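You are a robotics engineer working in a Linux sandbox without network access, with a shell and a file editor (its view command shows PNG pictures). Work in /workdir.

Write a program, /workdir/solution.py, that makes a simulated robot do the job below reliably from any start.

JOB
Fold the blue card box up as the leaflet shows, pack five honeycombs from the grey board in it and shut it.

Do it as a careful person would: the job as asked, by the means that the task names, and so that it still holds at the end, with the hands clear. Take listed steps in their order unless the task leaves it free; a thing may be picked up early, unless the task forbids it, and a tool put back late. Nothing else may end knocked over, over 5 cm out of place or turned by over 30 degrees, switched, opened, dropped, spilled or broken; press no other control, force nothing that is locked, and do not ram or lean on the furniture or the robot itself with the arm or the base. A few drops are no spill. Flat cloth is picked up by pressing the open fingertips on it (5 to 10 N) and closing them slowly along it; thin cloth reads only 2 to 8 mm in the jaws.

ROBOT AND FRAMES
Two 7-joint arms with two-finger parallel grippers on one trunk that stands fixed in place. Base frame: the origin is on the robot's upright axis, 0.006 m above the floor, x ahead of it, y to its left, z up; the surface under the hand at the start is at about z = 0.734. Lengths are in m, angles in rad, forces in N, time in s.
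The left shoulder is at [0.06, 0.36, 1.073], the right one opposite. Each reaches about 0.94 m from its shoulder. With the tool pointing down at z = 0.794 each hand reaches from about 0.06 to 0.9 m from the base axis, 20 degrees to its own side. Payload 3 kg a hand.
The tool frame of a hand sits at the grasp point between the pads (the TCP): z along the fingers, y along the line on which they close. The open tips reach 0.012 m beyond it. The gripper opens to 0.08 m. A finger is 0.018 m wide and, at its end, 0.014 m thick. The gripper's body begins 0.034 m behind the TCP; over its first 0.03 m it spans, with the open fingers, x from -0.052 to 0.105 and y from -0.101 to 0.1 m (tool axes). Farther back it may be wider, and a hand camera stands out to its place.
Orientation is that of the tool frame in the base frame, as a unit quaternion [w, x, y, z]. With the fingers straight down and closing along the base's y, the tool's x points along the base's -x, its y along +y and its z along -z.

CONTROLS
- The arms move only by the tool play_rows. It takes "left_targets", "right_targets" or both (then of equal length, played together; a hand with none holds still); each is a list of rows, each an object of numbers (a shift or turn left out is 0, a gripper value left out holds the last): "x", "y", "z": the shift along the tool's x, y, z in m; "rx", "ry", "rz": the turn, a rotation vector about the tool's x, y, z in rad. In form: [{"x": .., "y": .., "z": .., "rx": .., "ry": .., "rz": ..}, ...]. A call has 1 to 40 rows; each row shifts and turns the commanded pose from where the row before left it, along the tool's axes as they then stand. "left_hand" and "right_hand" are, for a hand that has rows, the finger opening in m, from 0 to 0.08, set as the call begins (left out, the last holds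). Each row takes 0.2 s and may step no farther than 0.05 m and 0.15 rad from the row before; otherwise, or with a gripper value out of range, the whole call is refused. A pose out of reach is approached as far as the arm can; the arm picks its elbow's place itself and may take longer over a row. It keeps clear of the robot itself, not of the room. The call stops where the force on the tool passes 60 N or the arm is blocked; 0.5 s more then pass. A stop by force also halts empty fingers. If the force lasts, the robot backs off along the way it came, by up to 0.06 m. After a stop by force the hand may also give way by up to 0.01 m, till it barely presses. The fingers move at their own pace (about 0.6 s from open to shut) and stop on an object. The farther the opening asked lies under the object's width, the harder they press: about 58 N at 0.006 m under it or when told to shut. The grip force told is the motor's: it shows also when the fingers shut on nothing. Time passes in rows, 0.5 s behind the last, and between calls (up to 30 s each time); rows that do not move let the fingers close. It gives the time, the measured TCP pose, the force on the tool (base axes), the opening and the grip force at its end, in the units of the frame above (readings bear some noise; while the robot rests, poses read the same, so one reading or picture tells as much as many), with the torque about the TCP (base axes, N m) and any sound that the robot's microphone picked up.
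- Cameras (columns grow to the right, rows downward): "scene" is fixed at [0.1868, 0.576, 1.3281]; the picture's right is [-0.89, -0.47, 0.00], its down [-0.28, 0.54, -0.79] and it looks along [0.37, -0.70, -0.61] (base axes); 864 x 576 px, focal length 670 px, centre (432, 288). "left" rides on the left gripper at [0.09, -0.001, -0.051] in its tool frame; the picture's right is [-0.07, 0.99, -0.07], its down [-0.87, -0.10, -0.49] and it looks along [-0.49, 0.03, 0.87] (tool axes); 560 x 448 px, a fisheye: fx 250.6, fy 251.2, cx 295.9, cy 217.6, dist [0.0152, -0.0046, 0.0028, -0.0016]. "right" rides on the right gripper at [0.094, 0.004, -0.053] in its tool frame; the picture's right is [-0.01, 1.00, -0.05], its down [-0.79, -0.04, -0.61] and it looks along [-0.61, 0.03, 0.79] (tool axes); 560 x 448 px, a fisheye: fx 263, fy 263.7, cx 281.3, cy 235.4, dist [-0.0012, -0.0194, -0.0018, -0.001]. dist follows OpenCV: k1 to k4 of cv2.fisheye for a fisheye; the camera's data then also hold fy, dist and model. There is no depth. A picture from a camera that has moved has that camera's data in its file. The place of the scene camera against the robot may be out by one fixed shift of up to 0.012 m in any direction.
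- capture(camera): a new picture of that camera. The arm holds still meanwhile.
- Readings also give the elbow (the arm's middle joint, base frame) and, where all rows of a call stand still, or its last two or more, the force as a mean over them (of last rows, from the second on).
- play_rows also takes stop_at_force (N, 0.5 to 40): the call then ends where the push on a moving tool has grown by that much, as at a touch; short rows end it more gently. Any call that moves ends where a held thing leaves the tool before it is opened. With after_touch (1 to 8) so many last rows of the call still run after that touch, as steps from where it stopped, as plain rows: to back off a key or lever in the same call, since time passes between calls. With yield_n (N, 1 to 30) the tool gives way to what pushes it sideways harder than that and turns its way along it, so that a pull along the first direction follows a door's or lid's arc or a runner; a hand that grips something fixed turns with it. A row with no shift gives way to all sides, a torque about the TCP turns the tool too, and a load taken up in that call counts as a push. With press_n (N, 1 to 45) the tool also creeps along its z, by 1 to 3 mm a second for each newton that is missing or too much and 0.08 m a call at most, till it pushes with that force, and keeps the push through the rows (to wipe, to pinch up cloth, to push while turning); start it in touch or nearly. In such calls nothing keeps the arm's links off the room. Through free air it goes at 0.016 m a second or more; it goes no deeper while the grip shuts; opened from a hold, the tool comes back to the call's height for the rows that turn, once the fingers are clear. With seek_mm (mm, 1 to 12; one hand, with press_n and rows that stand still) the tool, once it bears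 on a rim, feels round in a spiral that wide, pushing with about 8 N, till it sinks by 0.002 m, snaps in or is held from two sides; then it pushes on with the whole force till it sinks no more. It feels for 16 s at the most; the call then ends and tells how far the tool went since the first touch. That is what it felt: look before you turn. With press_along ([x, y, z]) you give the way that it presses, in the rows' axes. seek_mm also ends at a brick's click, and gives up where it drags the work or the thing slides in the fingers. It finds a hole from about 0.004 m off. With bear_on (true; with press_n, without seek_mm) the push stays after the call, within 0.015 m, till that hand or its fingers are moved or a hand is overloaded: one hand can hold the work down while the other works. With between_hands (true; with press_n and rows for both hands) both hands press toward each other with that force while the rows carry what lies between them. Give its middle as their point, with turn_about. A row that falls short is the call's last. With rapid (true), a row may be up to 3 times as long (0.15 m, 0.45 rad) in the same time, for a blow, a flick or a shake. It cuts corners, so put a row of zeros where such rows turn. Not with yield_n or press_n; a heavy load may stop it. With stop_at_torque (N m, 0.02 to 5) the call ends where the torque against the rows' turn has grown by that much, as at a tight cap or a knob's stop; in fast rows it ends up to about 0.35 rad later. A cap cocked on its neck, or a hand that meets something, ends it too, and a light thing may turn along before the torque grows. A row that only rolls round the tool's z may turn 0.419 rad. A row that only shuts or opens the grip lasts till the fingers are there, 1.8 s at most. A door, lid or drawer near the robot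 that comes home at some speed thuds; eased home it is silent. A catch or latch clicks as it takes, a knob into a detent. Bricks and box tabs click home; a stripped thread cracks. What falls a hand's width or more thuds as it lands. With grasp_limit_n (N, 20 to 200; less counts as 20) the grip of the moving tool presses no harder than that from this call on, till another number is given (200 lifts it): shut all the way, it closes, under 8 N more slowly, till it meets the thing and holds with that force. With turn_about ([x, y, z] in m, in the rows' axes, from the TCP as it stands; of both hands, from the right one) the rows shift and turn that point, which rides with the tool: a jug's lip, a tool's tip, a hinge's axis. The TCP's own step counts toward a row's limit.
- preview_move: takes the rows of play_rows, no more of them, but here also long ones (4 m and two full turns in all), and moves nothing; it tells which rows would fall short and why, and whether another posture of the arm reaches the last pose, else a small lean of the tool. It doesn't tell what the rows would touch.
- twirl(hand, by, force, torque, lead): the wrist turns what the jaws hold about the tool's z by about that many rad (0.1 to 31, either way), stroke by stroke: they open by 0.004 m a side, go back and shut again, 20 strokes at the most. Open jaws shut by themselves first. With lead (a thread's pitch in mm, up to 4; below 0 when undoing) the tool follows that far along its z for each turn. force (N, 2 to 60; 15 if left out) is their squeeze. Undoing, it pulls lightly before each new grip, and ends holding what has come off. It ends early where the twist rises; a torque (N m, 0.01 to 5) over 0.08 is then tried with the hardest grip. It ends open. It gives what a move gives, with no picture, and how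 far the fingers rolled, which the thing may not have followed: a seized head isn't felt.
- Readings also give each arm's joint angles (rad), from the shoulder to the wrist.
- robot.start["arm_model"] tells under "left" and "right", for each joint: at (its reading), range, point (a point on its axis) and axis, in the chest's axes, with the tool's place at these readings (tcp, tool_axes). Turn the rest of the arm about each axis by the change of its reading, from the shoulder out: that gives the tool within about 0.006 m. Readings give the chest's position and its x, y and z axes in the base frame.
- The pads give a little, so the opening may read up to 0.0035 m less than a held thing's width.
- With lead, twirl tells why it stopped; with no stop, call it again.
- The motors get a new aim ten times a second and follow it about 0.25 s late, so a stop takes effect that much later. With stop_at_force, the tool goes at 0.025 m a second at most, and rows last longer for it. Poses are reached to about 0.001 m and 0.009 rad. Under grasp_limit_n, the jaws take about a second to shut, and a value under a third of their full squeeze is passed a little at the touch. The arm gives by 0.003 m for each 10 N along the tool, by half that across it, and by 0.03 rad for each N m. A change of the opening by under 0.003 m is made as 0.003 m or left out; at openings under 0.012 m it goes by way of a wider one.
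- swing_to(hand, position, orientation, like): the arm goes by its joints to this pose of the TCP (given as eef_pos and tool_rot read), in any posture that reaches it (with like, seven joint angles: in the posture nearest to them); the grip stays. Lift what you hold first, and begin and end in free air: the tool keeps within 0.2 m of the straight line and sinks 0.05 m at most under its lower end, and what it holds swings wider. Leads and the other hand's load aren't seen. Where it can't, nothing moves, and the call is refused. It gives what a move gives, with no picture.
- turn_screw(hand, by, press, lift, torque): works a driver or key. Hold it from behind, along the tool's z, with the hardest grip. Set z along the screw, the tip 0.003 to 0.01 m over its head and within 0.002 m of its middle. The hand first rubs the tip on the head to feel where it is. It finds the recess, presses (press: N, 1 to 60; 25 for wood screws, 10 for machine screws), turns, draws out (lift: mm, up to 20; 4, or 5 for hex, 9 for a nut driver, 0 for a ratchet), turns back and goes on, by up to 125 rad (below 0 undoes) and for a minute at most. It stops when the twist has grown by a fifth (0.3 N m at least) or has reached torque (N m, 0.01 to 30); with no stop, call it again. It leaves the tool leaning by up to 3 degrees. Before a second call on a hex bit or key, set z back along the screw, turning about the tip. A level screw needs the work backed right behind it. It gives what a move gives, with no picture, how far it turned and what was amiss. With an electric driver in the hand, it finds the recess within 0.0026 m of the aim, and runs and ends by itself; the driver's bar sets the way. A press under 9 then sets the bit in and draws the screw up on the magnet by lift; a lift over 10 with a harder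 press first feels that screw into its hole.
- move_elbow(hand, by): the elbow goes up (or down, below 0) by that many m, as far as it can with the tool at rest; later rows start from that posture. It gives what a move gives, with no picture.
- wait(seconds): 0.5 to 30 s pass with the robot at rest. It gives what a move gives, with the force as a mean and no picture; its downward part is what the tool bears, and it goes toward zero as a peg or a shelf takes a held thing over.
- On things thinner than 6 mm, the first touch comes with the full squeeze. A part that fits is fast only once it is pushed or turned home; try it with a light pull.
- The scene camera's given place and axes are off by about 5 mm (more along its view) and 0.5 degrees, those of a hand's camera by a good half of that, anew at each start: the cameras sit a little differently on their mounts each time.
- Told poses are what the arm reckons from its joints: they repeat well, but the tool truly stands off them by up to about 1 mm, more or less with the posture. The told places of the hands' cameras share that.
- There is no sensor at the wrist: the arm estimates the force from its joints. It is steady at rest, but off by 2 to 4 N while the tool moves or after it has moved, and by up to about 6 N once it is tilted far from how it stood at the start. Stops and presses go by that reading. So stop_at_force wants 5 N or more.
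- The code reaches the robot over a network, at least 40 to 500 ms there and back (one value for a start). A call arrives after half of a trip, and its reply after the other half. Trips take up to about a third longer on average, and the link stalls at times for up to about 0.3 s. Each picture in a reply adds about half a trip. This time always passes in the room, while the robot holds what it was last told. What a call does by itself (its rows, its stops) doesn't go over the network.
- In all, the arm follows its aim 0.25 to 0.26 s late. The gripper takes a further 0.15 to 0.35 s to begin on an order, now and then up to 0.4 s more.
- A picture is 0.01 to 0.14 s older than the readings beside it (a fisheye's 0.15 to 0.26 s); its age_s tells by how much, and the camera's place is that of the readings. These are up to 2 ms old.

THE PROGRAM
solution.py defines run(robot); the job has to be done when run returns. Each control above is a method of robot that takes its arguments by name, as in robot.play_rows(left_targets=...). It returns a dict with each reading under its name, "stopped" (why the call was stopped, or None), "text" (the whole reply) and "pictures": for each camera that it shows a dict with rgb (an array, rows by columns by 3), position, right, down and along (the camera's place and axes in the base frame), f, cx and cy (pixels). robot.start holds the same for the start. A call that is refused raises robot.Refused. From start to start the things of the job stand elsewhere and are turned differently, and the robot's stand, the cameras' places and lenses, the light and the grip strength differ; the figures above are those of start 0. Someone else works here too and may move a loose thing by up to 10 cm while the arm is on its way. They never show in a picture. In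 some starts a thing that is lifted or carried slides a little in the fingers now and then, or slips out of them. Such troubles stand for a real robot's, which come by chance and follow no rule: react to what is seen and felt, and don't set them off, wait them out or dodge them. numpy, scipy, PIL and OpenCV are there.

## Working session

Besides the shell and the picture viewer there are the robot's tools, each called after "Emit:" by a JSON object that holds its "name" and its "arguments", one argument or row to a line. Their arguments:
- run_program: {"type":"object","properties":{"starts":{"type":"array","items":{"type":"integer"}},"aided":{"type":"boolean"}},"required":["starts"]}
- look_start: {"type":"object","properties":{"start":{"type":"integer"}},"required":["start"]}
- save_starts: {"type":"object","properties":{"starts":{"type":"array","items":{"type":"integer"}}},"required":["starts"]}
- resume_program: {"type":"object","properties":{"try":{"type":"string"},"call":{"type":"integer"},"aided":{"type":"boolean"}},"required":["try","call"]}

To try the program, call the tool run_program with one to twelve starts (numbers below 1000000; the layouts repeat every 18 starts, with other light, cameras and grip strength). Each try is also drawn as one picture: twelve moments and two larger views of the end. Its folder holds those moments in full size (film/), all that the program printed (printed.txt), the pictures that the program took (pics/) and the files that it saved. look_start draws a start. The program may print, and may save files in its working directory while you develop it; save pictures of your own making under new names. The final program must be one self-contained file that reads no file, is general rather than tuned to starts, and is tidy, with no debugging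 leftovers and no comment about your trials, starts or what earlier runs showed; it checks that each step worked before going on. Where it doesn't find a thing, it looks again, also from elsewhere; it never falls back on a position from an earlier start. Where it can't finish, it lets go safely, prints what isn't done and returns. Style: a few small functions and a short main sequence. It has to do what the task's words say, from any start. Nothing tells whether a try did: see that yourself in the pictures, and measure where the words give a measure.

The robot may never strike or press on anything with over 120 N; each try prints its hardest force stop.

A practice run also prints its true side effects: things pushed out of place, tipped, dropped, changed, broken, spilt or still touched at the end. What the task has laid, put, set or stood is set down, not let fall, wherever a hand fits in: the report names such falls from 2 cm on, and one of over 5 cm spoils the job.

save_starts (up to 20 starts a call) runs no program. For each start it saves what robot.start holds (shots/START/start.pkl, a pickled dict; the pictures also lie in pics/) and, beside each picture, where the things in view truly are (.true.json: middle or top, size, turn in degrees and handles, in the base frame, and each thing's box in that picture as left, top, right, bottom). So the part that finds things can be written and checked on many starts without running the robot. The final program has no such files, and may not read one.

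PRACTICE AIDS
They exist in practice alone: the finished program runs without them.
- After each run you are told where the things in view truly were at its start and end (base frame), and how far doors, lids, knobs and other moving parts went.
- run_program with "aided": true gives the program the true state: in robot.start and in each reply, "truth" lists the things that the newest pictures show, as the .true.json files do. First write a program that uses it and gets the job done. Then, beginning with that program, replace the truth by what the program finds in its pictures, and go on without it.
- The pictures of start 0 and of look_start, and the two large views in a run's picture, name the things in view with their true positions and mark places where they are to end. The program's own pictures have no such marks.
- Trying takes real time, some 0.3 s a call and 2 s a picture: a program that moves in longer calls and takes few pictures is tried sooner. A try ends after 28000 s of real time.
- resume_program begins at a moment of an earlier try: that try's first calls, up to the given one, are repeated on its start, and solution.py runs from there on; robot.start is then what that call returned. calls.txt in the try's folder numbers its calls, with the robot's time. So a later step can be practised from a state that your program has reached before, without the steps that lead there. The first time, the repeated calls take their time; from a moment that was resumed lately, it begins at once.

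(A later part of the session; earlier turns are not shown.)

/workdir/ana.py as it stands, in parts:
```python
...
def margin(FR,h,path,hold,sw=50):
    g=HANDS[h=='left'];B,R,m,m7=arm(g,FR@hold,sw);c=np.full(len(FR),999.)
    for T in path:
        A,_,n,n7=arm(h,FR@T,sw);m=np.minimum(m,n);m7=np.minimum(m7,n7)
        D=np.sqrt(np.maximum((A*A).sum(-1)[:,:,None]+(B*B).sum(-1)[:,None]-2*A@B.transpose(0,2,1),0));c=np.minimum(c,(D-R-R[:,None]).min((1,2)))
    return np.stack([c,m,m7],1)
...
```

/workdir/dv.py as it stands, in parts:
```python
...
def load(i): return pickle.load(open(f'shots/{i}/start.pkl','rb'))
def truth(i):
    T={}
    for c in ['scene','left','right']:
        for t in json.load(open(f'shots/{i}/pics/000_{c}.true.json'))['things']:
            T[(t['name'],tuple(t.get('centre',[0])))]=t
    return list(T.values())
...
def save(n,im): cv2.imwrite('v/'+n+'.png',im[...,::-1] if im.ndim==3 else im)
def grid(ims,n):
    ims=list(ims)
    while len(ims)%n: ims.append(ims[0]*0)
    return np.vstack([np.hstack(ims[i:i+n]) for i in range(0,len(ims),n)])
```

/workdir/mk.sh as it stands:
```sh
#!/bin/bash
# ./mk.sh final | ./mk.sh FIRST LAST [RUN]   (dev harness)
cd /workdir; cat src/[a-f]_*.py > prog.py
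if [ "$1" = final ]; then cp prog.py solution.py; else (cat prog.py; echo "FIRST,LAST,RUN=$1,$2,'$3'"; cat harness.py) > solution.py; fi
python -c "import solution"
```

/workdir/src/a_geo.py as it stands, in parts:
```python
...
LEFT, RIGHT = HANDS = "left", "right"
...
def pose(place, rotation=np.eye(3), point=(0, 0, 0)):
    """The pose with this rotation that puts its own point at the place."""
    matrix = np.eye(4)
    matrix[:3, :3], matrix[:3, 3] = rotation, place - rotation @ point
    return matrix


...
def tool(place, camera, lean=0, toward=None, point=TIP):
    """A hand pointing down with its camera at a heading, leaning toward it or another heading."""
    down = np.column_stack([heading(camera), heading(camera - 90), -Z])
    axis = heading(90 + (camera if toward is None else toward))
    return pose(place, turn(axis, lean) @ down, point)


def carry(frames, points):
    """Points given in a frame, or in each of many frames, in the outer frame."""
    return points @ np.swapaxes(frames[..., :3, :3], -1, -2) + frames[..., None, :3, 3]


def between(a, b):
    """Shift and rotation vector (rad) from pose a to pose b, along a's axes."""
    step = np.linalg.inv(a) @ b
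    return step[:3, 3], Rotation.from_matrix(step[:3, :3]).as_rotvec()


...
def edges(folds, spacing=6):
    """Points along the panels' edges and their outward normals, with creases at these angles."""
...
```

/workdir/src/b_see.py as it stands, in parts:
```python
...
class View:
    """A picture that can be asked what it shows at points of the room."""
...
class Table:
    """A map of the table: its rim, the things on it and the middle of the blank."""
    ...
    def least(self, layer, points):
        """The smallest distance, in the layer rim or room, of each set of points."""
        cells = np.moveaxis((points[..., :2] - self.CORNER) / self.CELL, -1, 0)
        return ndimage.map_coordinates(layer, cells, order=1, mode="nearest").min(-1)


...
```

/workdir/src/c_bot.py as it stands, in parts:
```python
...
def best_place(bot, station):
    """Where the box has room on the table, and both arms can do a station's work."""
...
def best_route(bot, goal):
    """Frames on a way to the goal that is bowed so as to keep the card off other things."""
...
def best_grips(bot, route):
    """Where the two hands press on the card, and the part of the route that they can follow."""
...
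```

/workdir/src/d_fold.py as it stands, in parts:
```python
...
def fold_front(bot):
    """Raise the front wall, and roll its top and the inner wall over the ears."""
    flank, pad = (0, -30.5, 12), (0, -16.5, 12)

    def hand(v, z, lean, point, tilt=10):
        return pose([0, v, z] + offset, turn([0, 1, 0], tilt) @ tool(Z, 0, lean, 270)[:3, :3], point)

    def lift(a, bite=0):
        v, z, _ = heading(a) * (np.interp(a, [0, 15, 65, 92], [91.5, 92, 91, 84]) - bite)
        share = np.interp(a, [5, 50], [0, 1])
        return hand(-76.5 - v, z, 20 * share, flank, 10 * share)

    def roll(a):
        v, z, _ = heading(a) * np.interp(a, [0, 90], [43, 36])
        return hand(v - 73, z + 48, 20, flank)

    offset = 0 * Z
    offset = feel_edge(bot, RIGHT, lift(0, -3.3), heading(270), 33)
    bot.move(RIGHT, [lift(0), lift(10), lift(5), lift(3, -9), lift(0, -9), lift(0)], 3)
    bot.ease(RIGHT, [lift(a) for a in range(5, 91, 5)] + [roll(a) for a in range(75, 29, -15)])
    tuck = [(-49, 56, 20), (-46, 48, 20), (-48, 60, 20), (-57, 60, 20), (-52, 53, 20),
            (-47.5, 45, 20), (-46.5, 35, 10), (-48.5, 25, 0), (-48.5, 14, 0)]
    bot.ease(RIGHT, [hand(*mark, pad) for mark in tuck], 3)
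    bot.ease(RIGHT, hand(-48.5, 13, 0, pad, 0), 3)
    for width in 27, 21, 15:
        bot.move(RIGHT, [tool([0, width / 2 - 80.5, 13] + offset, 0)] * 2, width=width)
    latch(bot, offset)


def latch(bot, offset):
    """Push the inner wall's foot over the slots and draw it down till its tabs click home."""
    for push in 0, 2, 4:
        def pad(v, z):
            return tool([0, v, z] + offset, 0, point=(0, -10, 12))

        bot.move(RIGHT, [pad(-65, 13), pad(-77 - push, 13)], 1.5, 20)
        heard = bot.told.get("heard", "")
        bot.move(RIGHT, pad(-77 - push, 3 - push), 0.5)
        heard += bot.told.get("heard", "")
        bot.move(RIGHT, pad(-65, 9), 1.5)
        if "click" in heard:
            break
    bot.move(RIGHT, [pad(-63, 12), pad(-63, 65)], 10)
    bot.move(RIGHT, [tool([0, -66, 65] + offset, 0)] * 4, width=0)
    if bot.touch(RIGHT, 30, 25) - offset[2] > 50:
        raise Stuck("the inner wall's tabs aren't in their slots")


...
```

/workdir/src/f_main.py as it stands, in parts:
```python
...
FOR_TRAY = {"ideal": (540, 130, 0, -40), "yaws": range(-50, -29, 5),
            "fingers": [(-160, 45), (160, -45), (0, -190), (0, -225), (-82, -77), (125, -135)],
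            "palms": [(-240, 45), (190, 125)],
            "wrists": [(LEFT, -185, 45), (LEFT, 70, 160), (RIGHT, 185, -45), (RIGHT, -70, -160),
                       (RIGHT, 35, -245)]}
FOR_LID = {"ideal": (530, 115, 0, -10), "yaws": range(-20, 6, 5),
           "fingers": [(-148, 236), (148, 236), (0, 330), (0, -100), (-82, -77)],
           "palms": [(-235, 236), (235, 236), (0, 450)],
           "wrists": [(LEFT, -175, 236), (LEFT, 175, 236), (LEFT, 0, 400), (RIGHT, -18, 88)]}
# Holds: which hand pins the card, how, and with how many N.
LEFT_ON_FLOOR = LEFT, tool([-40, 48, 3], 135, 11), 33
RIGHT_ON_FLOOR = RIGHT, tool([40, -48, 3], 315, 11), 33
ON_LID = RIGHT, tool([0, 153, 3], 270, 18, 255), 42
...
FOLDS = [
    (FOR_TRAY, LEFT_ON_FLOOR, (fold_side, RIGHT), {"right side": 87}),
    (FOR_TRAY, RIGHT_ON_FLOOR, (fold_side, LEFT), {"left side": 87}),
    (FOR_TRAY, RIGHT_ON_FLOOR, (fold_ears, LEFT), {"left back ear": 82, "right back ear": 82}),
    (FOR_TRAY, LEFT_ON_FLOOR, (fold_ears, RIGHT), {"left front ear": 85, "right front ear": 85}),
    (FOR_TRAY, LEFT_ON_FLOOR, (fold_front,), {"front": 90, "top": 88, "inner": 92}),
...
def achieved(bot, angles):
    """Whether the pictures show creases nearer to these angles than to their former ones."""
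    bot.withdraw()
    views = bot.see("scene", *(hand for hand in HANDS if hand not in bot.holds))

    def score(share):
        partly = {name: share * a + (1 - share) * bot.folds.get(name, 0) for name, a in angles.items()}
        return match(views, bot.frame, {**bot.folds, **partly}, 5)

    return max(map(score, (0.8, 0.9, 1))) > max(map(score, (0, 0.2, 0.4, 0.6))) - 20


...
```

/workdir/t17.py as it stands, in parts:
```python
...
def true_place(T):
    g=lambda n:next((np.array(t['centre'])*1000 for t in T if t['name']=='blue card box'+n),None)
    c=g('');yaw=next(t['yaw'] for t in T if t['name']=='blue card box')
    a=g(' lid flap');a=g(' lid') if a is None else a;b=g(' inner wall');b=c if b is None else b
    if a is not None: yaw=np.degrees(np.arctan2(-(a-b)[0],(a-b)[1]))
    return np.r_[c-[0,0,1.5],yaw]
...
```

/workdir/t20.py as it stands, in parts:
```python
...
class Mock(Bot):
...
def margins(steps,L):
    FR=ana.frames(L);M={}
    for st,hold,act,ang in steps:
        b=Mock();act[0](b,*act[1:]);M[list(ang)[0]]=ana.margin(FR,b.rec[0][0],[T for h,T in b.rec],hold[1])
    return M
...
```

```bash
cd /workdir && python - <<'EOF'
s=open('src/d_fold.py').read()
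s=s.replace("return pose([0, v, z] + offset,","return pose([15, v, z] + offset,").replace("tool([0, width / 2 - 80.5, 13]","tool([15, width / 2 - 80.5, 13]").replace("tool([0, v, z] + offset","tool([15, v, z] + offset").replace("tool([0, -66, 65]","tool([15, -66, 65]")
open('src/d_fold.py','w').write(s)
s=open('src/f_main.py').read()
s=s.replace("(0, 330), (0, -100), ","(0, 330), ").replace("[-40, 48, 3]","[-40, 44, 3]").replace("[40, -48, 3]","[40, -44, 3]")
open('src/f_main.py','w').write(s)
EOF
./mk.sh 0 7; cat > t21.py <<'EOF'
from t20 import *
from t17 import true_place,load,truth,grid,save
import time
L=[]
for i in range(18):
    t0=time.time();b=Mock();b.place=true_place(truth(i));M={c:np.zeros(6) for c in ('scene',*HANDS)}
    V=[View(c,p,M) for j in (i,i+18) for c,p in load(j)['pictures'].items()];T=b.table=Table(V,b.place[2])
    im=np.dstack([(T.room==0)*200,(T.rim>0)*120,T.rim*0]).astype(np.uint8);im=cv2.resize(im,None,fx=2,fy=2,interpolation=0)
    def dots(P,c,r=0):
        for p in P.reshape(-1,3):cv2.circle(im,tuple(int(x) for x in ((p[:2]-T.CORNER)/2.5)[::-1]),r,c,-1)
    dots(T.board,(255,255,0),6);o=[]
    for st,steps,col in (FOR_TRAY,FOLDS[:5],(255,255,255)),(FOR_LID,FOLDS[5:],(255,255,0)):
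        g=best_place(b,st);m=np.min(list(margins(steps,[(g[0],g[1],g[3])]).values()),0)[0];o.append(f'{g[[0,1,3]].astype(int)} m{m.astype(int)}')
        dots(carry(b.frame,edges(b.folds,3)[0]),(0,0,255)) if not b.folds else 0
        for k in range(6):
            if np.linalg.norm((b.place-g)*[1,1,0,4])<22:break
            try:gr,r=best_grips(b,best_route(b,g))
            except Stuck:o.append('STUCK');break
            c=carry(r,edges(b.folds,10)[0]);mm=ana.margin(r,'left',[gr[LEFT]],gr[RIGHT]).min(0)
            o.append(f'({len(r)} room {T.least(T.room,c).min():.0f} rim {T.least(T.rim,c).min():.0f} {mm[:2].astype(int)})');b.place=np.r_[r[-1][:3,3],b.place[3]+np.degrees(between(b.frame,r[-1])[1][2])]
        dots(carry(b.frame,edges(b.folds,3)[0]),col)
        for s in steps:b.folds.update(s[3])
    print(i,*o,round(time.time()-t0));im=im[::-1,::-1][40:380,30:530].copy();cv2.putText(im,str(i),(3,25),0,1,(255,0,255),2);L.append(cv2.resize(im,(320,218),interpolation=cv2.INTER_AREA))
save('a',grid(L,5))
EOF
python t21.py
```

```text
0 [560 110 -40] m[15 71 67] (41 room 32 rim 187 [136 153]) [560   0 -10] m[23 37 63] (41 room 87 rim 210 [80 86]) 2
1 [550 130 -40] m[15 58 65] (41 room 49 rim 268 [131 117]) [550 100 -15] m[ 6  9 69] (41 room 221 rim 302 [79 81]) 1
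2 [550 130 -40] m[15 58 65] (41 room 32 rim 14 [95 54]) [550 110 -15] m[ 5  2 70] (41 room 114 rim 70 [78 83]) 1
3 [530 280 -45] m[15 19 61] (33 room 53 rim 84 [57 48]) (41 room 56 rim 186 [115  82]) [490 170 -20] m[ 0 -9 72] STUCK 2
4 [540 120 -40] m[15 52 64] (41 room 34 rim 68 [117 104]) [550 100 -15] m[ 6  9 69] (41 room 99 rim 109 [83 92]) 1
5 [560 160 -40] m[15 52 67] (41 room 19 rim 62 [136 127]) [550 100 -15] m[ 6  9 69] (41 room 64 rim 178 [72 55]) 1
6 [550 130 -40] m[15 58 65] (38 room 40 rim -7 [79 60]) (41 room 39 rim 150 [136 145]) [550 100 -15] m[ 6  9 69] (41 room 82 rim 213 [79 80]) 2
7 [580 140 -40] m[15 47 70] (41 room 3 rim 68 [119  35]) [550 100 -15] m[ 6  9 69] (41 room 82 rim 149 [71 56]) 1
8 [550 130 -40] m[15 58 65] (41 room 84 rim 233 [107  34]) [550 100 -15] m[ 6  9 69] (41 room 118 rim 238 [79 82]) 1
9 [540 260 -45] m[15 25 62] (41 room 62 rim 137 [118  63]) [560 120 -10] m[11 -4 67] (41 room 20 rim 243 [48  2]) 1
10 [540 130 -40] m[15 49 64] (41 room 2 rim 30 [123  95]) [550 100 -15] m[ 6  9 69] (41 room 152 rim 199 [81 85]) 2
11 [550 130 -40] m[15 58 65] (41 room 2 rim 84 [136  90]) [550 100 -15] m[ 6  9 69] (41 room 159 rim 272 [79 82]) 1
12 [550 130 -40] m[15 58 65] (41 room 47 rim 16 [129  72]) [550 110 -15] m[ 5  2 70] (41 room 139 rim 82 [79 83]) 1
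13 [550 130 -40] m[15 58 65] (41 room 28 rim 157 [103  53]) [550  90 -15] m[ 7 15 69] (41 room 141 rim 246 [79 82]) 1
14 [550 130 -40] m[15 58 65] (41 room 94 rim 187 [136  91]) [550 110 -15] m[ 5  2 70] (41 room 152 rim 242 [78 83]) 1
15 [540 210 -45] m[15 50 59] (41 room 20 rim 84 [106  80]) [530 120 -20] m[ 0  3 73] (41 room 36 rim 212 [57 36]) 1
16 [540 130 -40] m[15 49 64] (41 room 47 rim 101 [136  94]) [550 100 -15] m[ 6  9 69] (41 room 146 rim 185 [81 85]) 1
17 [550 130 -40] m[15 58 65] (41 room 48 rim 143 [136  90]) [550 100 -15] m[ 6  9 69] (41 room 121 rim 224 [79 82]) 1
```

View /workdir/v/a.png

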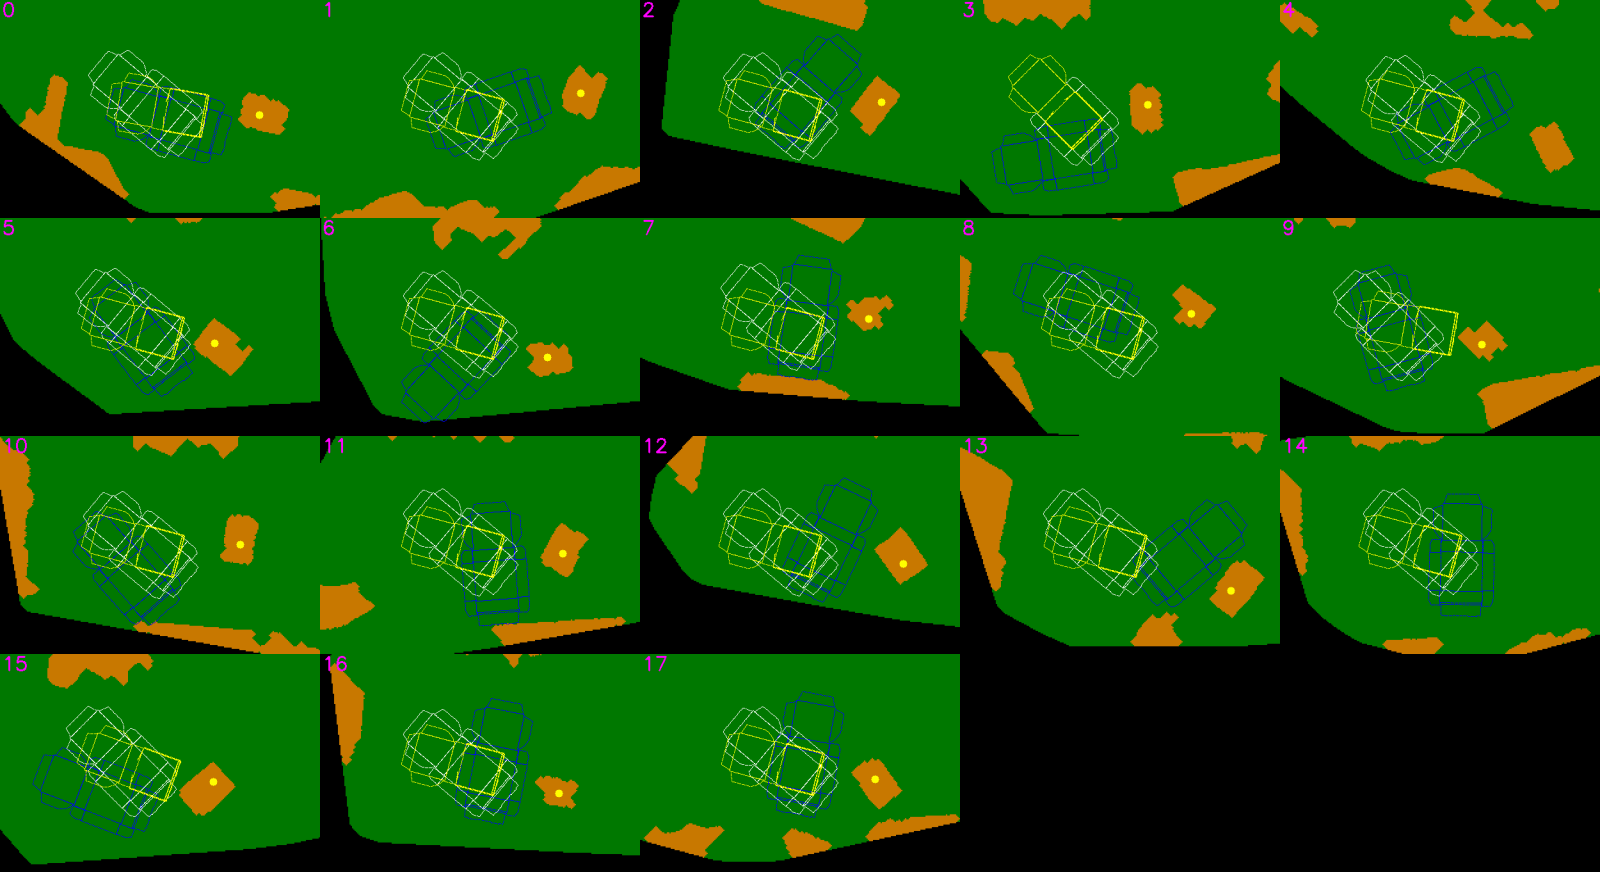

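```bash
cd /workdir && ls && cat mk.sh && cat src/a_geo.py src/b_see.py
```

```text
M.pkl
__pycache__
ana.py
dv.py
geo.py
harness.py
kin.py
lg.py
lib.py
mk.sh
off.py
pics
prog.py
runs
s2.py
shots
show.py
solution.py
src
start0
steps.py
t1.py
t10.py
t11.py
t12.py
t13.py
t14.py
t15.py
t16.py
t17.py
t18.py
t19.py
t2.py
t20.py
t21.py
t3.py
t4.py
t5.py
t6.py
t7.py
t8.py
t9.py
v
#!/bin/bash
# ./mk.sh final | ./mk.sh FIRST LAST [RUN]   (dev harness)
cd /workdir; cat src/[a-f]_*.py > prog.py
if [ "$1" = final ]; then cp prog.py solution.py; else (cat prog.py; echo "FIRST,LAST,RUN=$1,$2,'$3'"; cat harness.py) > solution.py; fi
python -c "import solution"
"""Fold the blue card box, pack five honeycombs into it and shut it.

Lengths are in mm, angles in degrees, and poses are 4x4 matrices. The box frame lies on the
table under the middle of the box's floor, with u to the right, v toward the lid and z up.
"""
from itertools import product

import cv2
import numpy as np
from scipy import ndimage
from scipy.optimize import least_squares
from scipy.spatial.transform import Rotation

LEFT, RIGHT = HANDS = "left", "right"
SIGN = {LEFT: -1, RIGHT: 1}
SHOULDER = {LEFT: np.array([60, 360, 1073]), RIGHT: np.array([60, -360, 1073])}
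ELBOW_OUT = [-0.8, 1.2, 1.3, 2.3, -1.45, 1.15, -0.2]  # a posture that keeps the wrists apart
TIP, HEEL = (0, 0, 12), (-9, 0, 12)  # fingertips: their middle, their edge opposite the camera
TABLE = 738  # the rough height of the table, till it has been felt
Z = np.array([0, 0, 1.0])


class Stuck(Exception):
    """A step can't be completed."""


# ---------------------------------------------------------------- poses

def heading(angle):
    return np.array([np.cos(np.radians(angle)), np.sin(np.radians(angle)), 0])


def turn(axis, angle):
    return Rotation.from_rotvec(np.radians(angle) * np.asarray(axis, float)).as_matrix()


def pose(place, rotation=np.eye(3), point=(0, 0, 0)):
    """The pose with this rotation that puts its own point at the place."""
    matrix = np.eye(4)
    matrix[:3, :3], matrix[:3, 3] = rotation, place - rotation @ point
    return matrix


def level(x, y, z, yaw):
    return pose([x, y, z], turn(Z, yaw))


def tool(place, camera, lean=0, toward=None, point=TIP):
    """A hand pointing down with its camera at a heading, leaning toward it or another heading."""
    down = np.column_stack([heading(camera), heading(camera - 90), -Z])
    axis = heading(90 + (camera if toward is None else toward))
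    return pose(place, turn(axis, lean) @ down, point)


def carry(frames, points):
    """Points given in a frame, or in each of many frames, in the outer frame."""
    return points @ np.swapaxes(frames[..., :3, :3], -1, -2) + frames[..., None, :3, 3]


def between(a, b):
    """Shift and rotation vector (rad) from pose a to pose b, along a's axes."""
    step = np.linalg.inv(a) @ b
    return step[:3, 3], Rotation.from_matrix(step[:3, :3]).as_rotvec()


def blend(a, b, share):
    shift, spin = between(a, b)
    return a @ pose(shift * share, Rotation.from_rotvec(spin * share).as_matrix())


def slack(hand, poses):
    """How far the wrist stays inside the shell that the arm reaches with ease."""
    span = np.linalg.norm(poses[..., :3, 3] - 207 * poses[..., :3, 2] - SHOULDER[hand], axis=-1)
    return np.minimum(span - 375, 775 - span)


# ---------------------------------------------------------------- the card

def blank():
    """Panels of the flat blank: parent, point on the crease, heading away from it, outline."""
    def both(*half):
        return [*half, *((-u, v) for u, v in half[::-1])]

    panels = {
        "floor": (None, (0, 0), 0, both((81.5, -76.5), (81.5, 76.5))),
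        "front": ("floor", (0, -76.5), 270, both((83, -121.7), (83, -76.5))),
        "top": ("front", (0, -121.7), 270, both((79.5, -128.4), (79.5, -121.7))),
        "inner": ("top", (0, -128.4), 270, both((29, -171.3), (29, -174), (62, -174),
                                                (62, -171.3), (76.5, -171.3), (79, -128.4))),
        "back": ("floor", (0, 76.5), 90, both((81, 76.5), (81, 121.5))),
        "lid": ("back", (0, 121.5), 90, both((77.2, 121.5), (77.2, 264.5))),
        "flap": ("lid", (0, 264.5), 90, both((73, 264.5), (60.5, 302)))}
    pairs = {
        "side": ("floor", (81.5, 0), 0,
                 [(81.5, -73.3), (126.5, -73.3), (126.5, 73.3), (81.5, 73.3)]),
        "back ear": ("{} side", (100, 73.3), 90,
                     [(83, 73.3), (125.3, 73.3), (125.3, 107), (115.5, 124.5), (83, 124.5)]),
        "front ear": ("{} side", (100, -73.3), 270,
                      [(83, -132.5), (115.5, -132.5), (125.3, -112), (125.3, -73.3), (83, -73.3)]),
        "wing": ("lid", (77.2, 0), 0, [(77.2, 126), (87, 131), (96, 139), (105, 151),
                                       (114.5, 170), (114.5, 245), (77.2, 258)])}
    for (name, (parent, (u, v), away, outline)), (side, s) in product(pairs.items(), SIGN.items()):
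        panels[f"{side} {name}"] = (parent.format(side), (s * u, v), 90 + s * (away - 90),
                                    [(s * a, b) for a, b in outline[::s]])
    return panels


PANELS = blank()


def edges(folds, spacing=6):
    """Points along the panels' edges and their outward normals, with creases at these angles."""
    frames, points, normals = {None: np.eye(4)}, [], []
    for name, (parent, crease, away, outline) in PANELS.items():
        hinge, bend = np.r_[crease, 1.5], turn(heading(away - 90), folds.get(name, 0))
        frames[name] = frame = frames[parent] @ pose(hinge, bend, hinge)
        face = 2.3 if frame[2, 2] > 0.99 else 0
        corners = carry(frame, np.insert(np.array(outline, float), 2, face, axis=1))
        for a, side in zip(corners, np.roll(corners, -1, 0) - corners):
            count = round(np.linalg.norm(side) / spacing)
            points += [a + side * (i + 0.5) / count for i in range(count)]
            normals += [np.cross(side, frame[:3, 2]) / np.linalg.norm(side)] * count
    return np.array(points), np.array(normals)


# ---------------------------------------------------------------- seeing

def colours(rgb):
    """Two layers: card (+1) against table (-1) with 0 for all else, and honeycomb (1)."""
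    smooth = cv2.GaussianBlur(np.float32(rgb), (0, 0), 1) + 3
    chroma = np.log(smooth[..., ::2] / smooth[..., 1:2])
    lit = chroma[smooth[..., 1] > 35]
    green, blue = -lit.sum(1), lit[:, 1] - lit[:, 0]
    table = np.median(lit[green >= np.percentile(green, 80)], axis=0)
    card = np.median(lit[blue >= np.percentile(blue, 98)], axis=0)
    card = [min(card[0], table[0]), max(card[1], table[1] + 0.35)]
    share = np.maximum(chroma @ np.linalg.pinv([card, table]), 0)
    wax = (chroma[..., 0] > -0.1) & (chroma[..., 1] < table[1] - 0.22) & (smooth[..., 0] > 35)
    known = (share.sum(2) > 0.45) & (smooth[..., 1] > 15) & ~wax
    return np.float32(np.clip(share @ [2.5, -2.5], -1, 1) * known), np.float32(wax)


class View:
    """A picture that can be asked what it shows at points of the room."""

    def __init__(self, name, picture, mounts):
        self.name, self.lens, self.mounts = name, picture, mounts
        self.eye = np.array(picture["position"]) * 1000
        self.axes = np.array([picture["right"], picture["down"], picture["along"]]).T
        self.card, self.wax = colours(picture["rgb"])

    def shows(self, layer, points):
        error, lens = self.mounts[self.name], self.lens
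        rays = ((points - self.eye) @ self.axes - error[:3]) @ turn(error[3:], 0.1)
        radius = np.hypot(rays[..., 0], rays[..., 1]) + 1e-9
        angle = np.arctan2(radius, np.maximum(rays[..., 2], 1e-3))
        bent = angle * np.polyval([*lens["dist"][::-1], 1], angle ** 2) if "dist" in lens \
            else np.tan(angle)
        row = lens["cy"] + lens.get("fy", lens["f"]) * rays[..., 1] * bent / radius
        column = lens["cx"] + lens["f"] * rays[..., 0] * bent / radius
        return ndimage.map_coordinates(layer, [row, column], order=1)


def match(views, frames, folds, reach, spacing=6):
    """How many mm of the box's outline the views confirm, less those that they refute."""
    points, normals = edges(folds, spacing)
    total = 0
    for view in views:
        inner, outer = (view.shows(view.card, carry(frames, points + d * normals))
                        for d in (-reach, reach))
        total += ((inner > 0.5) & (outer < -0.5)).sum(-1) - (inner < -0.5).sum(-1)
    return total * spacing


def search(views, folds, middle, span, yaws):
    """The box's rough place (x, y, z, yaw), tried on a grid about a guess of the card's middle."""
    steps = np.arange(-span, span + 1, 12)
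    places = [np.r_[middle + [dx, dy, 0] - 65 * heading(yaw + 90), yaw]
              for yaw, dx, dy in product(yaws, steps, steps)]
    frames = np.array([level(*place) for place in places])
    return places[np.argmax(match(views, frames, folds, 10, 30))]


def refine(views, folds, place, cameras=()):
    """Fit the box's place, and the mounts of these cameras, to the edges of the card."""
    points, normals = edges(folds)

    def profiles(values, reach):
        views[0].mounts.update(zip(cameras, values[3:].reshape(-1, 6)))
        strips = points[:, None] + normals[:, None] * np.linspace(-reach, reach, 9)[:, None]
        strips = carry(level(*place + np.insert(values[:3], 2, 0)), strips)
        return np.vstack([view.shows(view.card, strips) for view in views])

    def misfit(values, reach, good):
        return np.r_[profiles(values, reach)[good].mean(1) * reach, values * 0.3]

    def slopes(values, *args):
        return np.transpose([misfit(values + d, *args) - misfit(values - d, *args)
                             for d in np.eye(len(values)) * 0.1]) / 0.2

    values = np.zeros(3 + 6 * len(cameras))
    for reach in 14, 8, 5:
        across = profiles(values, reach)
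        good = (across[:, 0] > 0.5) & (across[:, -1] < -0.5)
        values = least_squares(misfit, values, slopes, loss="soft_l1", max_nfev=12, ftol=1e-3,
                               args=(reach, good)).x
    profiles(values, 5)
    return place + np.insert(values[:3], 2, 0)


class Table:
    """A map of the table: its rim, the things on it and the middle of the blank."""
    CELL, CORNER = 5, np.array([100, -700])

    def __init__(self, views, z):
        flat = self.CORNER + self.CELL * np.moveaxis(np.mgrid[:200, :300], 0, -1)
        grid = np.insert(flat * 1.0, 2, z, axis=-1)
        seen = np.array([view.shows(view.card, grid) for view in views])
        blue = ndimage.gaussian_filter((seen > 0.5).any(0) * 1.0, 110 / self.CELL)
        self.middle = grid.reshape(-1, 3)[blue.argmax()]
        clear = self.patches(ndimage.binary_closing((abs(seen) > 0.5).any(0)), 5, 200000)
        if not clear.any():
            raise Stuck("the table isn't in view")
        hull = cv2.convexHull(cv2.findNonZero(np.uint8(clear)))
        top = cv2.fillConvexPoly(np.zeros(clear.shape), hull, 1) > 0
        distance = ndimage.distance_transform_edt
        self.rim = (distance(top) - distance(~top)) * self.CELL
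        self.room = distance(~self.patches(top & ~clear, 3, 12000)) * self.CELL
        wax = np.mean([view.shows(view.wax, grid + 28 * Z) for view in views], axis=0)
        spots = ndimage.white_tophat(wax * (self.room == 0), 13)
        self.board = grid.reshape(-1, 3)[ndimage.gaussian_filter(spots, 60 / self.CELL).argmax()]

    def patches(self, mask, thinnest, area):
        labels, _ = ndimage.label(ndimage.binary_opening(mask, iterations=thinnest))
        return (labels > 0) & (np.bincount(labels.ravel())[labels] * self.CELL ** 2 > area)

    def least(self, layer, points):
        """The smallest distance, in the layer rim or room, of each set of points."""
        cells = np.moveaxis((points[..., :2] - self.CORNER) / self.CELL, -1, 0)
        return ndimage.map_coordinates(layer, cells, order=1, mode="nearest").min(-1)


def honeycombs(view, frame, middle, foot, span=170):
    """Middle, heading of a flat and width of each honeycomb near a point of the box frame."""
    flat = middle[:2] + np.moveaxis(np.mgrid[-span:span, -span:span], 0, -1)
    cuts = (carry(frame, np.insert(flat, 2, foot + z, axis=-1)) for z in (1, 17))
    solid = ndimage.binary_fill_holes(np.all([view.shows(view.wax, c) > 0.5 for c in cuts], axis=0))
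    depth, found = ndimage.distance_transform_edt(solid), []
    while depth.max() > 8:
        radius, peak = depth.max(), flat.reshape(-1, 2)[depth.argmax()]
        away = np.linalg.norm(flat - peak, axis=-1)
        own = flat[solid & (away < max(1.2 * radius, 21))]
        corner = np.angle(np.sum(((own - own.mean(0)) @ [1, 1j]) ** 6), deg=True) / 6
        if radius < 25 and solid[abs(away - 29) < 2].mean() < 0.5:
            found.append((np.r_[own.mean(0), 0], corner + 30, np.sqrt(len(own) / 0.866)))
        depth[away < 1.5 * radius + 3] = 0
    return found
```

```bash
cd /workdir && cat src/c_bot.py
```

```text
# ---------------------------------------------------------------- the robot

class Bot:
    """The robot and what it knows of the box. Its moves are given in the box frame."""

    def __init__(self, robot):
        self.robot, self.told = robot, robot.start
        self.mounts = {name: np.zeros(6) for name in ("scene", *HANDS)}
        self.place, self.folds, self.table = np.zeros(4), {}, None
        self.aims, self.holds = {}, {}
        self.settle(*HANDS)

    @property
    def frame(self):
        return level(*self.place)

    def local(self, poses):
        return np.linalg.inv(self.frame) @ poses

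    def measured(self, hand):
        rotation = Rotation.from_quat(np.roll(self.told[f"{hand}_tool_rot"], -1))
        return pose(np.array(self.told[f"{hand}_eef_pos"]) * 1000, rotation.as_matrix())

    def tip(self, hand, point=TIP):
        return carry(self.local(self.measured(hand)), np.array(point))[0]

    def width(self, hand):
        return self.told[f"{hand}_width"] * 1000

    def settle(self, *hands):
        self.aims.update({hand: self.measured(hand) for hand in hands})

    def play(self, paths, step, width=None, **options):
        """Lead hands through poses by step mm a row. Returns why they stopped short, if they did."""
        marks = list(zip(*([self.aims[hand], *self.frame @ np.reshape(path, (-1, 4, 4))]
                           for hand, path in paths.items())))
        rows = []
        for starts, ends in zip(marks, marks[1:]):
            count = 1 + int(max(max(np.linalg.norm(shift) / step, np.linalg.norm(spin) / 0.14)
                                for shift, spin in map(between, starts, ends)))
            rows += [[blend(a, b, (i + 1) / count) for a, b in zip(starts, ends)]
                     for i in range(count)]
        for first in range(0, len(rows), 40):
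            for hand, poses in zip(paths, zip(*rows[first:first + 40])):
                options[f"{hand}_targets"] = [
                    dict(zip(("x", "y", "z", "rx", "ry", "rz"), np.r_[shift / 1000, spin].tolist()))
                    for shift, spin in map(between, (self.aims[hand], *poses), poses)]
                if width is not None:
                    options[f"{hand}_hand"] = float(width) / 1000
                self.aims[hand] = poses[-1]
            self.told = self.robot.play_rows(**options)
            trouble = self.told["stopped"] or next((k for k in self.told if "out of reach" in k), "")
            if trouble:
                self.settle(*paths)
                return trouble

    def move(self, hand, path, step=30, width=None, **options):
        trouble = self.play({hand: path}, step, width, **options)
        if trouble:
            raise Stuck(trouble)

    def ease(self, hand, path, step=5, width=None, limit=35):
        """A slow move that gives up where it meets more than limit N."""
        self.move(hand, path, step, width, stop_at_force=limit)

    def shifted(self, hand, by):
        return pose(by) @ self.local(self.aims[hand])

    def touch(self, hand, lowest=-8, force=6):
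        """Go down till the fingertips bear on something, and return its height."""
        if not self.play({hand: self.shifted(hand, (lowest - self.tip(hand)[2]) * Z)}, 3,
                         stop_at_force=force):
            raise Stuck(f"the {hand} hand found nothing under it")
        return self.tip(hand)[2]

    def wait(self, seconds):
        self.told = self.robot.wait(seconds=seconds)

    def swing(self, hand, target):
        quaternion = np.roll(Rotation.from_matrix(target[:3, :3]).as_quat(), 1)
        self.told = self.robot.swing_to(hand=hand, position=(target[:3, 3] / 1000).tolist(),
                                        orientation=quaternion.tolist(), like=ELBOW_OUT)
        self.settle(hand)

    def hold(self, hand, grip, force):
        """Pin the card down. The push slants toward the shoulder, since the arm gives outward."""
        self.move(hand, [pose(90 * Z) @ grip, pose(60 * Z) @ grip], width=0)
        self.ease(hand, pose(8 * Z) @ grip, limit=8)
        self.touch(hand)
        back = (SHOULDER[hand] - self.aims[hand][:3, 3]) * [1, 1, 0]
        way = self.aims[hand][:3, :3].T @ (0.29 * back / np.linalg.norm(back) - 0.96 * Z)
        self.holds[hand] = pose(-way * force / 2.2)
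        self.move(hand, [self.shifted(hand, 0 * Z)] * 4, press_n=force, bear_on=True,
                  press_along=way.tolist())
        self.settle(hand)

    def release(self):
        while self.holds:
            hand, back = self.holds.popitem()
            self.move(hand, self.local(self.aims[hand] @ back), 6)
            self.settle(hand)
        self.withdraw()

    def withdraw(self):
        """Take the free hands up and out to their sides, from where they overlook the box."""
        x, y, z = np.clip(self.place[0], 480, 600), np.clip(self.place[1], -60, 260), self.place[2]
        for hand in HANDS:
            s = SIGN[hand]
            post = self.local(tool([x, y + 25 - 195 * s, z + 190], 180 + 70 * s))
            if hand not in self.holds and not np.allclose(self.frame @ post, self.aims[hand], atol=9):
                self.move(hand, [self.shifted(hand, max(0, 120 - self.tip(hand)[2]) * Z), post], 40)
                self.settle(hand)

    def see(self, *cameras):
        return [View(name, self.robot.capture(camera=name)["pictures"][name], self.mounts)
                for name in cameras]

    def look(self):
        """Find the box anew, also where it has been moved, and return the views."""
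        self.withdraw()
        views = self.see("scene", *(hand for hand in HANDS if hand not in self.holds))
        middle, yaw = self.place[:3] + 65 * heading(self.place[3] + 90), self.place[3]
        rough = search(views, self.folds, middle, 120, yaw + np.arange(-20, 21, 5))
        self.place = refine(views, self.folds, rough)
        return views


def survey(bot):
    """Map the table and find the blank, with pictures from more places till it is found."""
    views = [View(name, picture, bot.mounts) for name, picture in bot.told["pictures"].items()]
    for x, y in (480, 100), (600, 0), (450, 200):
        for hand in HANDS:
            bot.swing(hand, tool([x, y - 290 * SIGN[hand], TABLE + 280], 180))
        views += bot.see("scene", *HANDS)
        bot.place = search(views[-3:], {}, Table(views[-3:], TABLE).middle, 60, range(-220, 140, 5))
        views += bot.look()
        if match(views[-3:], bot.frame, {}, 10) > 1000:
            bot.table = Table(views, TABLE)
            return
    raise Stuck("the flat box isn't in view")


def calibrate(bot):
    """Feel the table's height, and learn the cameras' mounts from views of the flat blank."""
    views, heights = [], []
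    for hand, s in SIGN.items():
        bot.move(hand, tool([20 * s, -20 * s, 25], 225 + 90 * s), width=0)
        heights.append(bot.touch(hand, -20) - 3)
        for camera, height in (-65, 130), (0, 200), (55, 130):
            bot.move(hand, tool([20 * s, 40 - 60 * s, height], 220 + (90 + camera) * s), 40, 80)
            views += bot.see(hand)
        bot.withdraw()
    bot.place[2] += np.mean(heights)
    bot.place = refine(views + bot.see(*bot.mounts), {}, bot.place, list(bot.mounts))


# ---------------------------------------------------------------- sliding the box

def best_place(bot, station):
    """Where the box has room on the table, and both arms can do a station's work."""
    places = np.array(list(product(range(440, 661, 10), range(-40, 321, 10), [bot.place[2]],
                                   station["yaws"])))
    frames, table = np.array([level(*place) for place in places]), bot.table
    fingers, palms = (carry(frames, np.insert(station[k], 2, 0, axis=1)) for k in ("fingers", "palms"))
    margins = [table.least(table.rim, fingers), table.least(table.room, fingers) - 25,
               table.least(table.room, palms),
               table.least(table.room, carry(frames, edges(bot.folds, 30)[0])) - 10]
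    margins += [slack(hand, frames @ tool([u, v, 0], 0)) for hand, u, v in station["wrists"]]
    detour = np.linalg.norm((places - station["ideal"]) * [1, 1, 0, 8], axis=1)
    return places[np.argmax(np.minimum(np.min(margins, axis=0), 20) - 0.05 * detour)]


def best_route(bot, goal):
    """Frames on a way to the goal that is bowed so as to keep the card off other things."""
    shares, table = np.linspace(0, 1, 41)[:, None], bot.table
    bows = np.array(list(product(range(-120, 121, 20), range(-120, 121, 20), [0], [0])))
    routes = np.array([[level(*place) for place in bot.place + shares * (goal - bot.place)
                        + np.sin(np.pi * shares) * bow] for bow in bows])
    card = carry(routes, edges(bot.folds, 20)[0])
    wants = [2 * (30 - table.least(table.room, card)), -0.3 * table.least(table.rim, card)]
    wants += [-slack(hand, pose([0, -130 * s, 0]) @ routes @ tool(0 * Z, 0)) for hand, s in SIGN.items()]
    return routes[np.argmin((np.maximum(wants, 0) ** 2).sum((0, 2)) + 0.1 * (bows ** 2).sum(1))]


def best_grips(bot, route):
    """Where the two hands press on the card, and the part of the route that they can follow."""
    choices = []
    for v, across in [(95, 90)] + [(-10, a) for a in range(0, 360, 10) if not bot.folds]:
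        grips = {hand: tool([0, v, 3] - 105 * s * heading(across), across + 90 + 90 * s, 4)
                 for hand, s in SIGN.items()}
        skew = np.degrees(np.arccos(np.clip(route[:, 1, :3] @ heading(across), -1, 1)))
        tips = carry(route, np.array([grip[:3, 3] for grip in grips.values()]))
        margin = np.min([3 * (55 - skew), bot.table.least(bot.table.rim, tips) - 25,
                         *(slack(hand, route @ grip) for hand, grip in grips.items())], axis=0)
        count = np.argmin(np.r_[margin > 0, False])
        choices.append((count, margin[:max(count, 1)].min(), grips))
    count, _, grips = max(choices, key=lambda choice: choice[:2])
    if count < 2:
        raise Stuck("the box lies out of reach")
    return grips, route[:count]


def slide(bot, goal):
    """Draw the card toward the goal under the fingertips of both hands."""
    grips, route = best_grips(bot, best_route(bot, goal))
    for hand, grip in grips.items():
        bot.move(hand, [pose(100 * Z) @ grip, pose(55 * Z) @ grip], width=0)
    heights = [bot.touch(hand, -25) - 3 for hand in HANDS]
    if np.ptp(heights) < 2.5:
        paths = {hand: bot.local(route[1:]) @ bot.shifted(hand, 0 * Z) for hand in HANDS}
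        bot.play({hand: [bot.shifted(hand, 0 * Z)] * 3 + list(path) for hand, path in paths.items()},
                 15, press_n=12)
        shift, spin = between(bot.frame, route[-1])
        bot.place += np.r_[bot.frame[:3, :3] @ shift + np.mean(heights) * Z, np.degrees(spin[2])]
    bot.play({hand: bot.shifted(hand, 25 * Z) for hand in HANDS}, 10)
    bot.settle(*HANDS)


def secure(bot, station, hold=None):
    """See that the box lies at a station and, where a hold is given, is pinned down by it."""
    goal = best_place(bot, station)
    for _ in range(10):
        bot.look()
        if np.linalg.norm((bot.place - goal) * [1, 1, 0, 4]) > 22:
            bot.release()
            slide(bot, goal)
        elif hold and np.linalg.norm((bot.tip(hold[0]) - carry(hold[1], np.array(TIP)))[0, :2]) > 7:
            bot.release()
            bot.hold(*hold)
        else:
            return
    raise Stuck("the box can't be brought to a place to work at")
```

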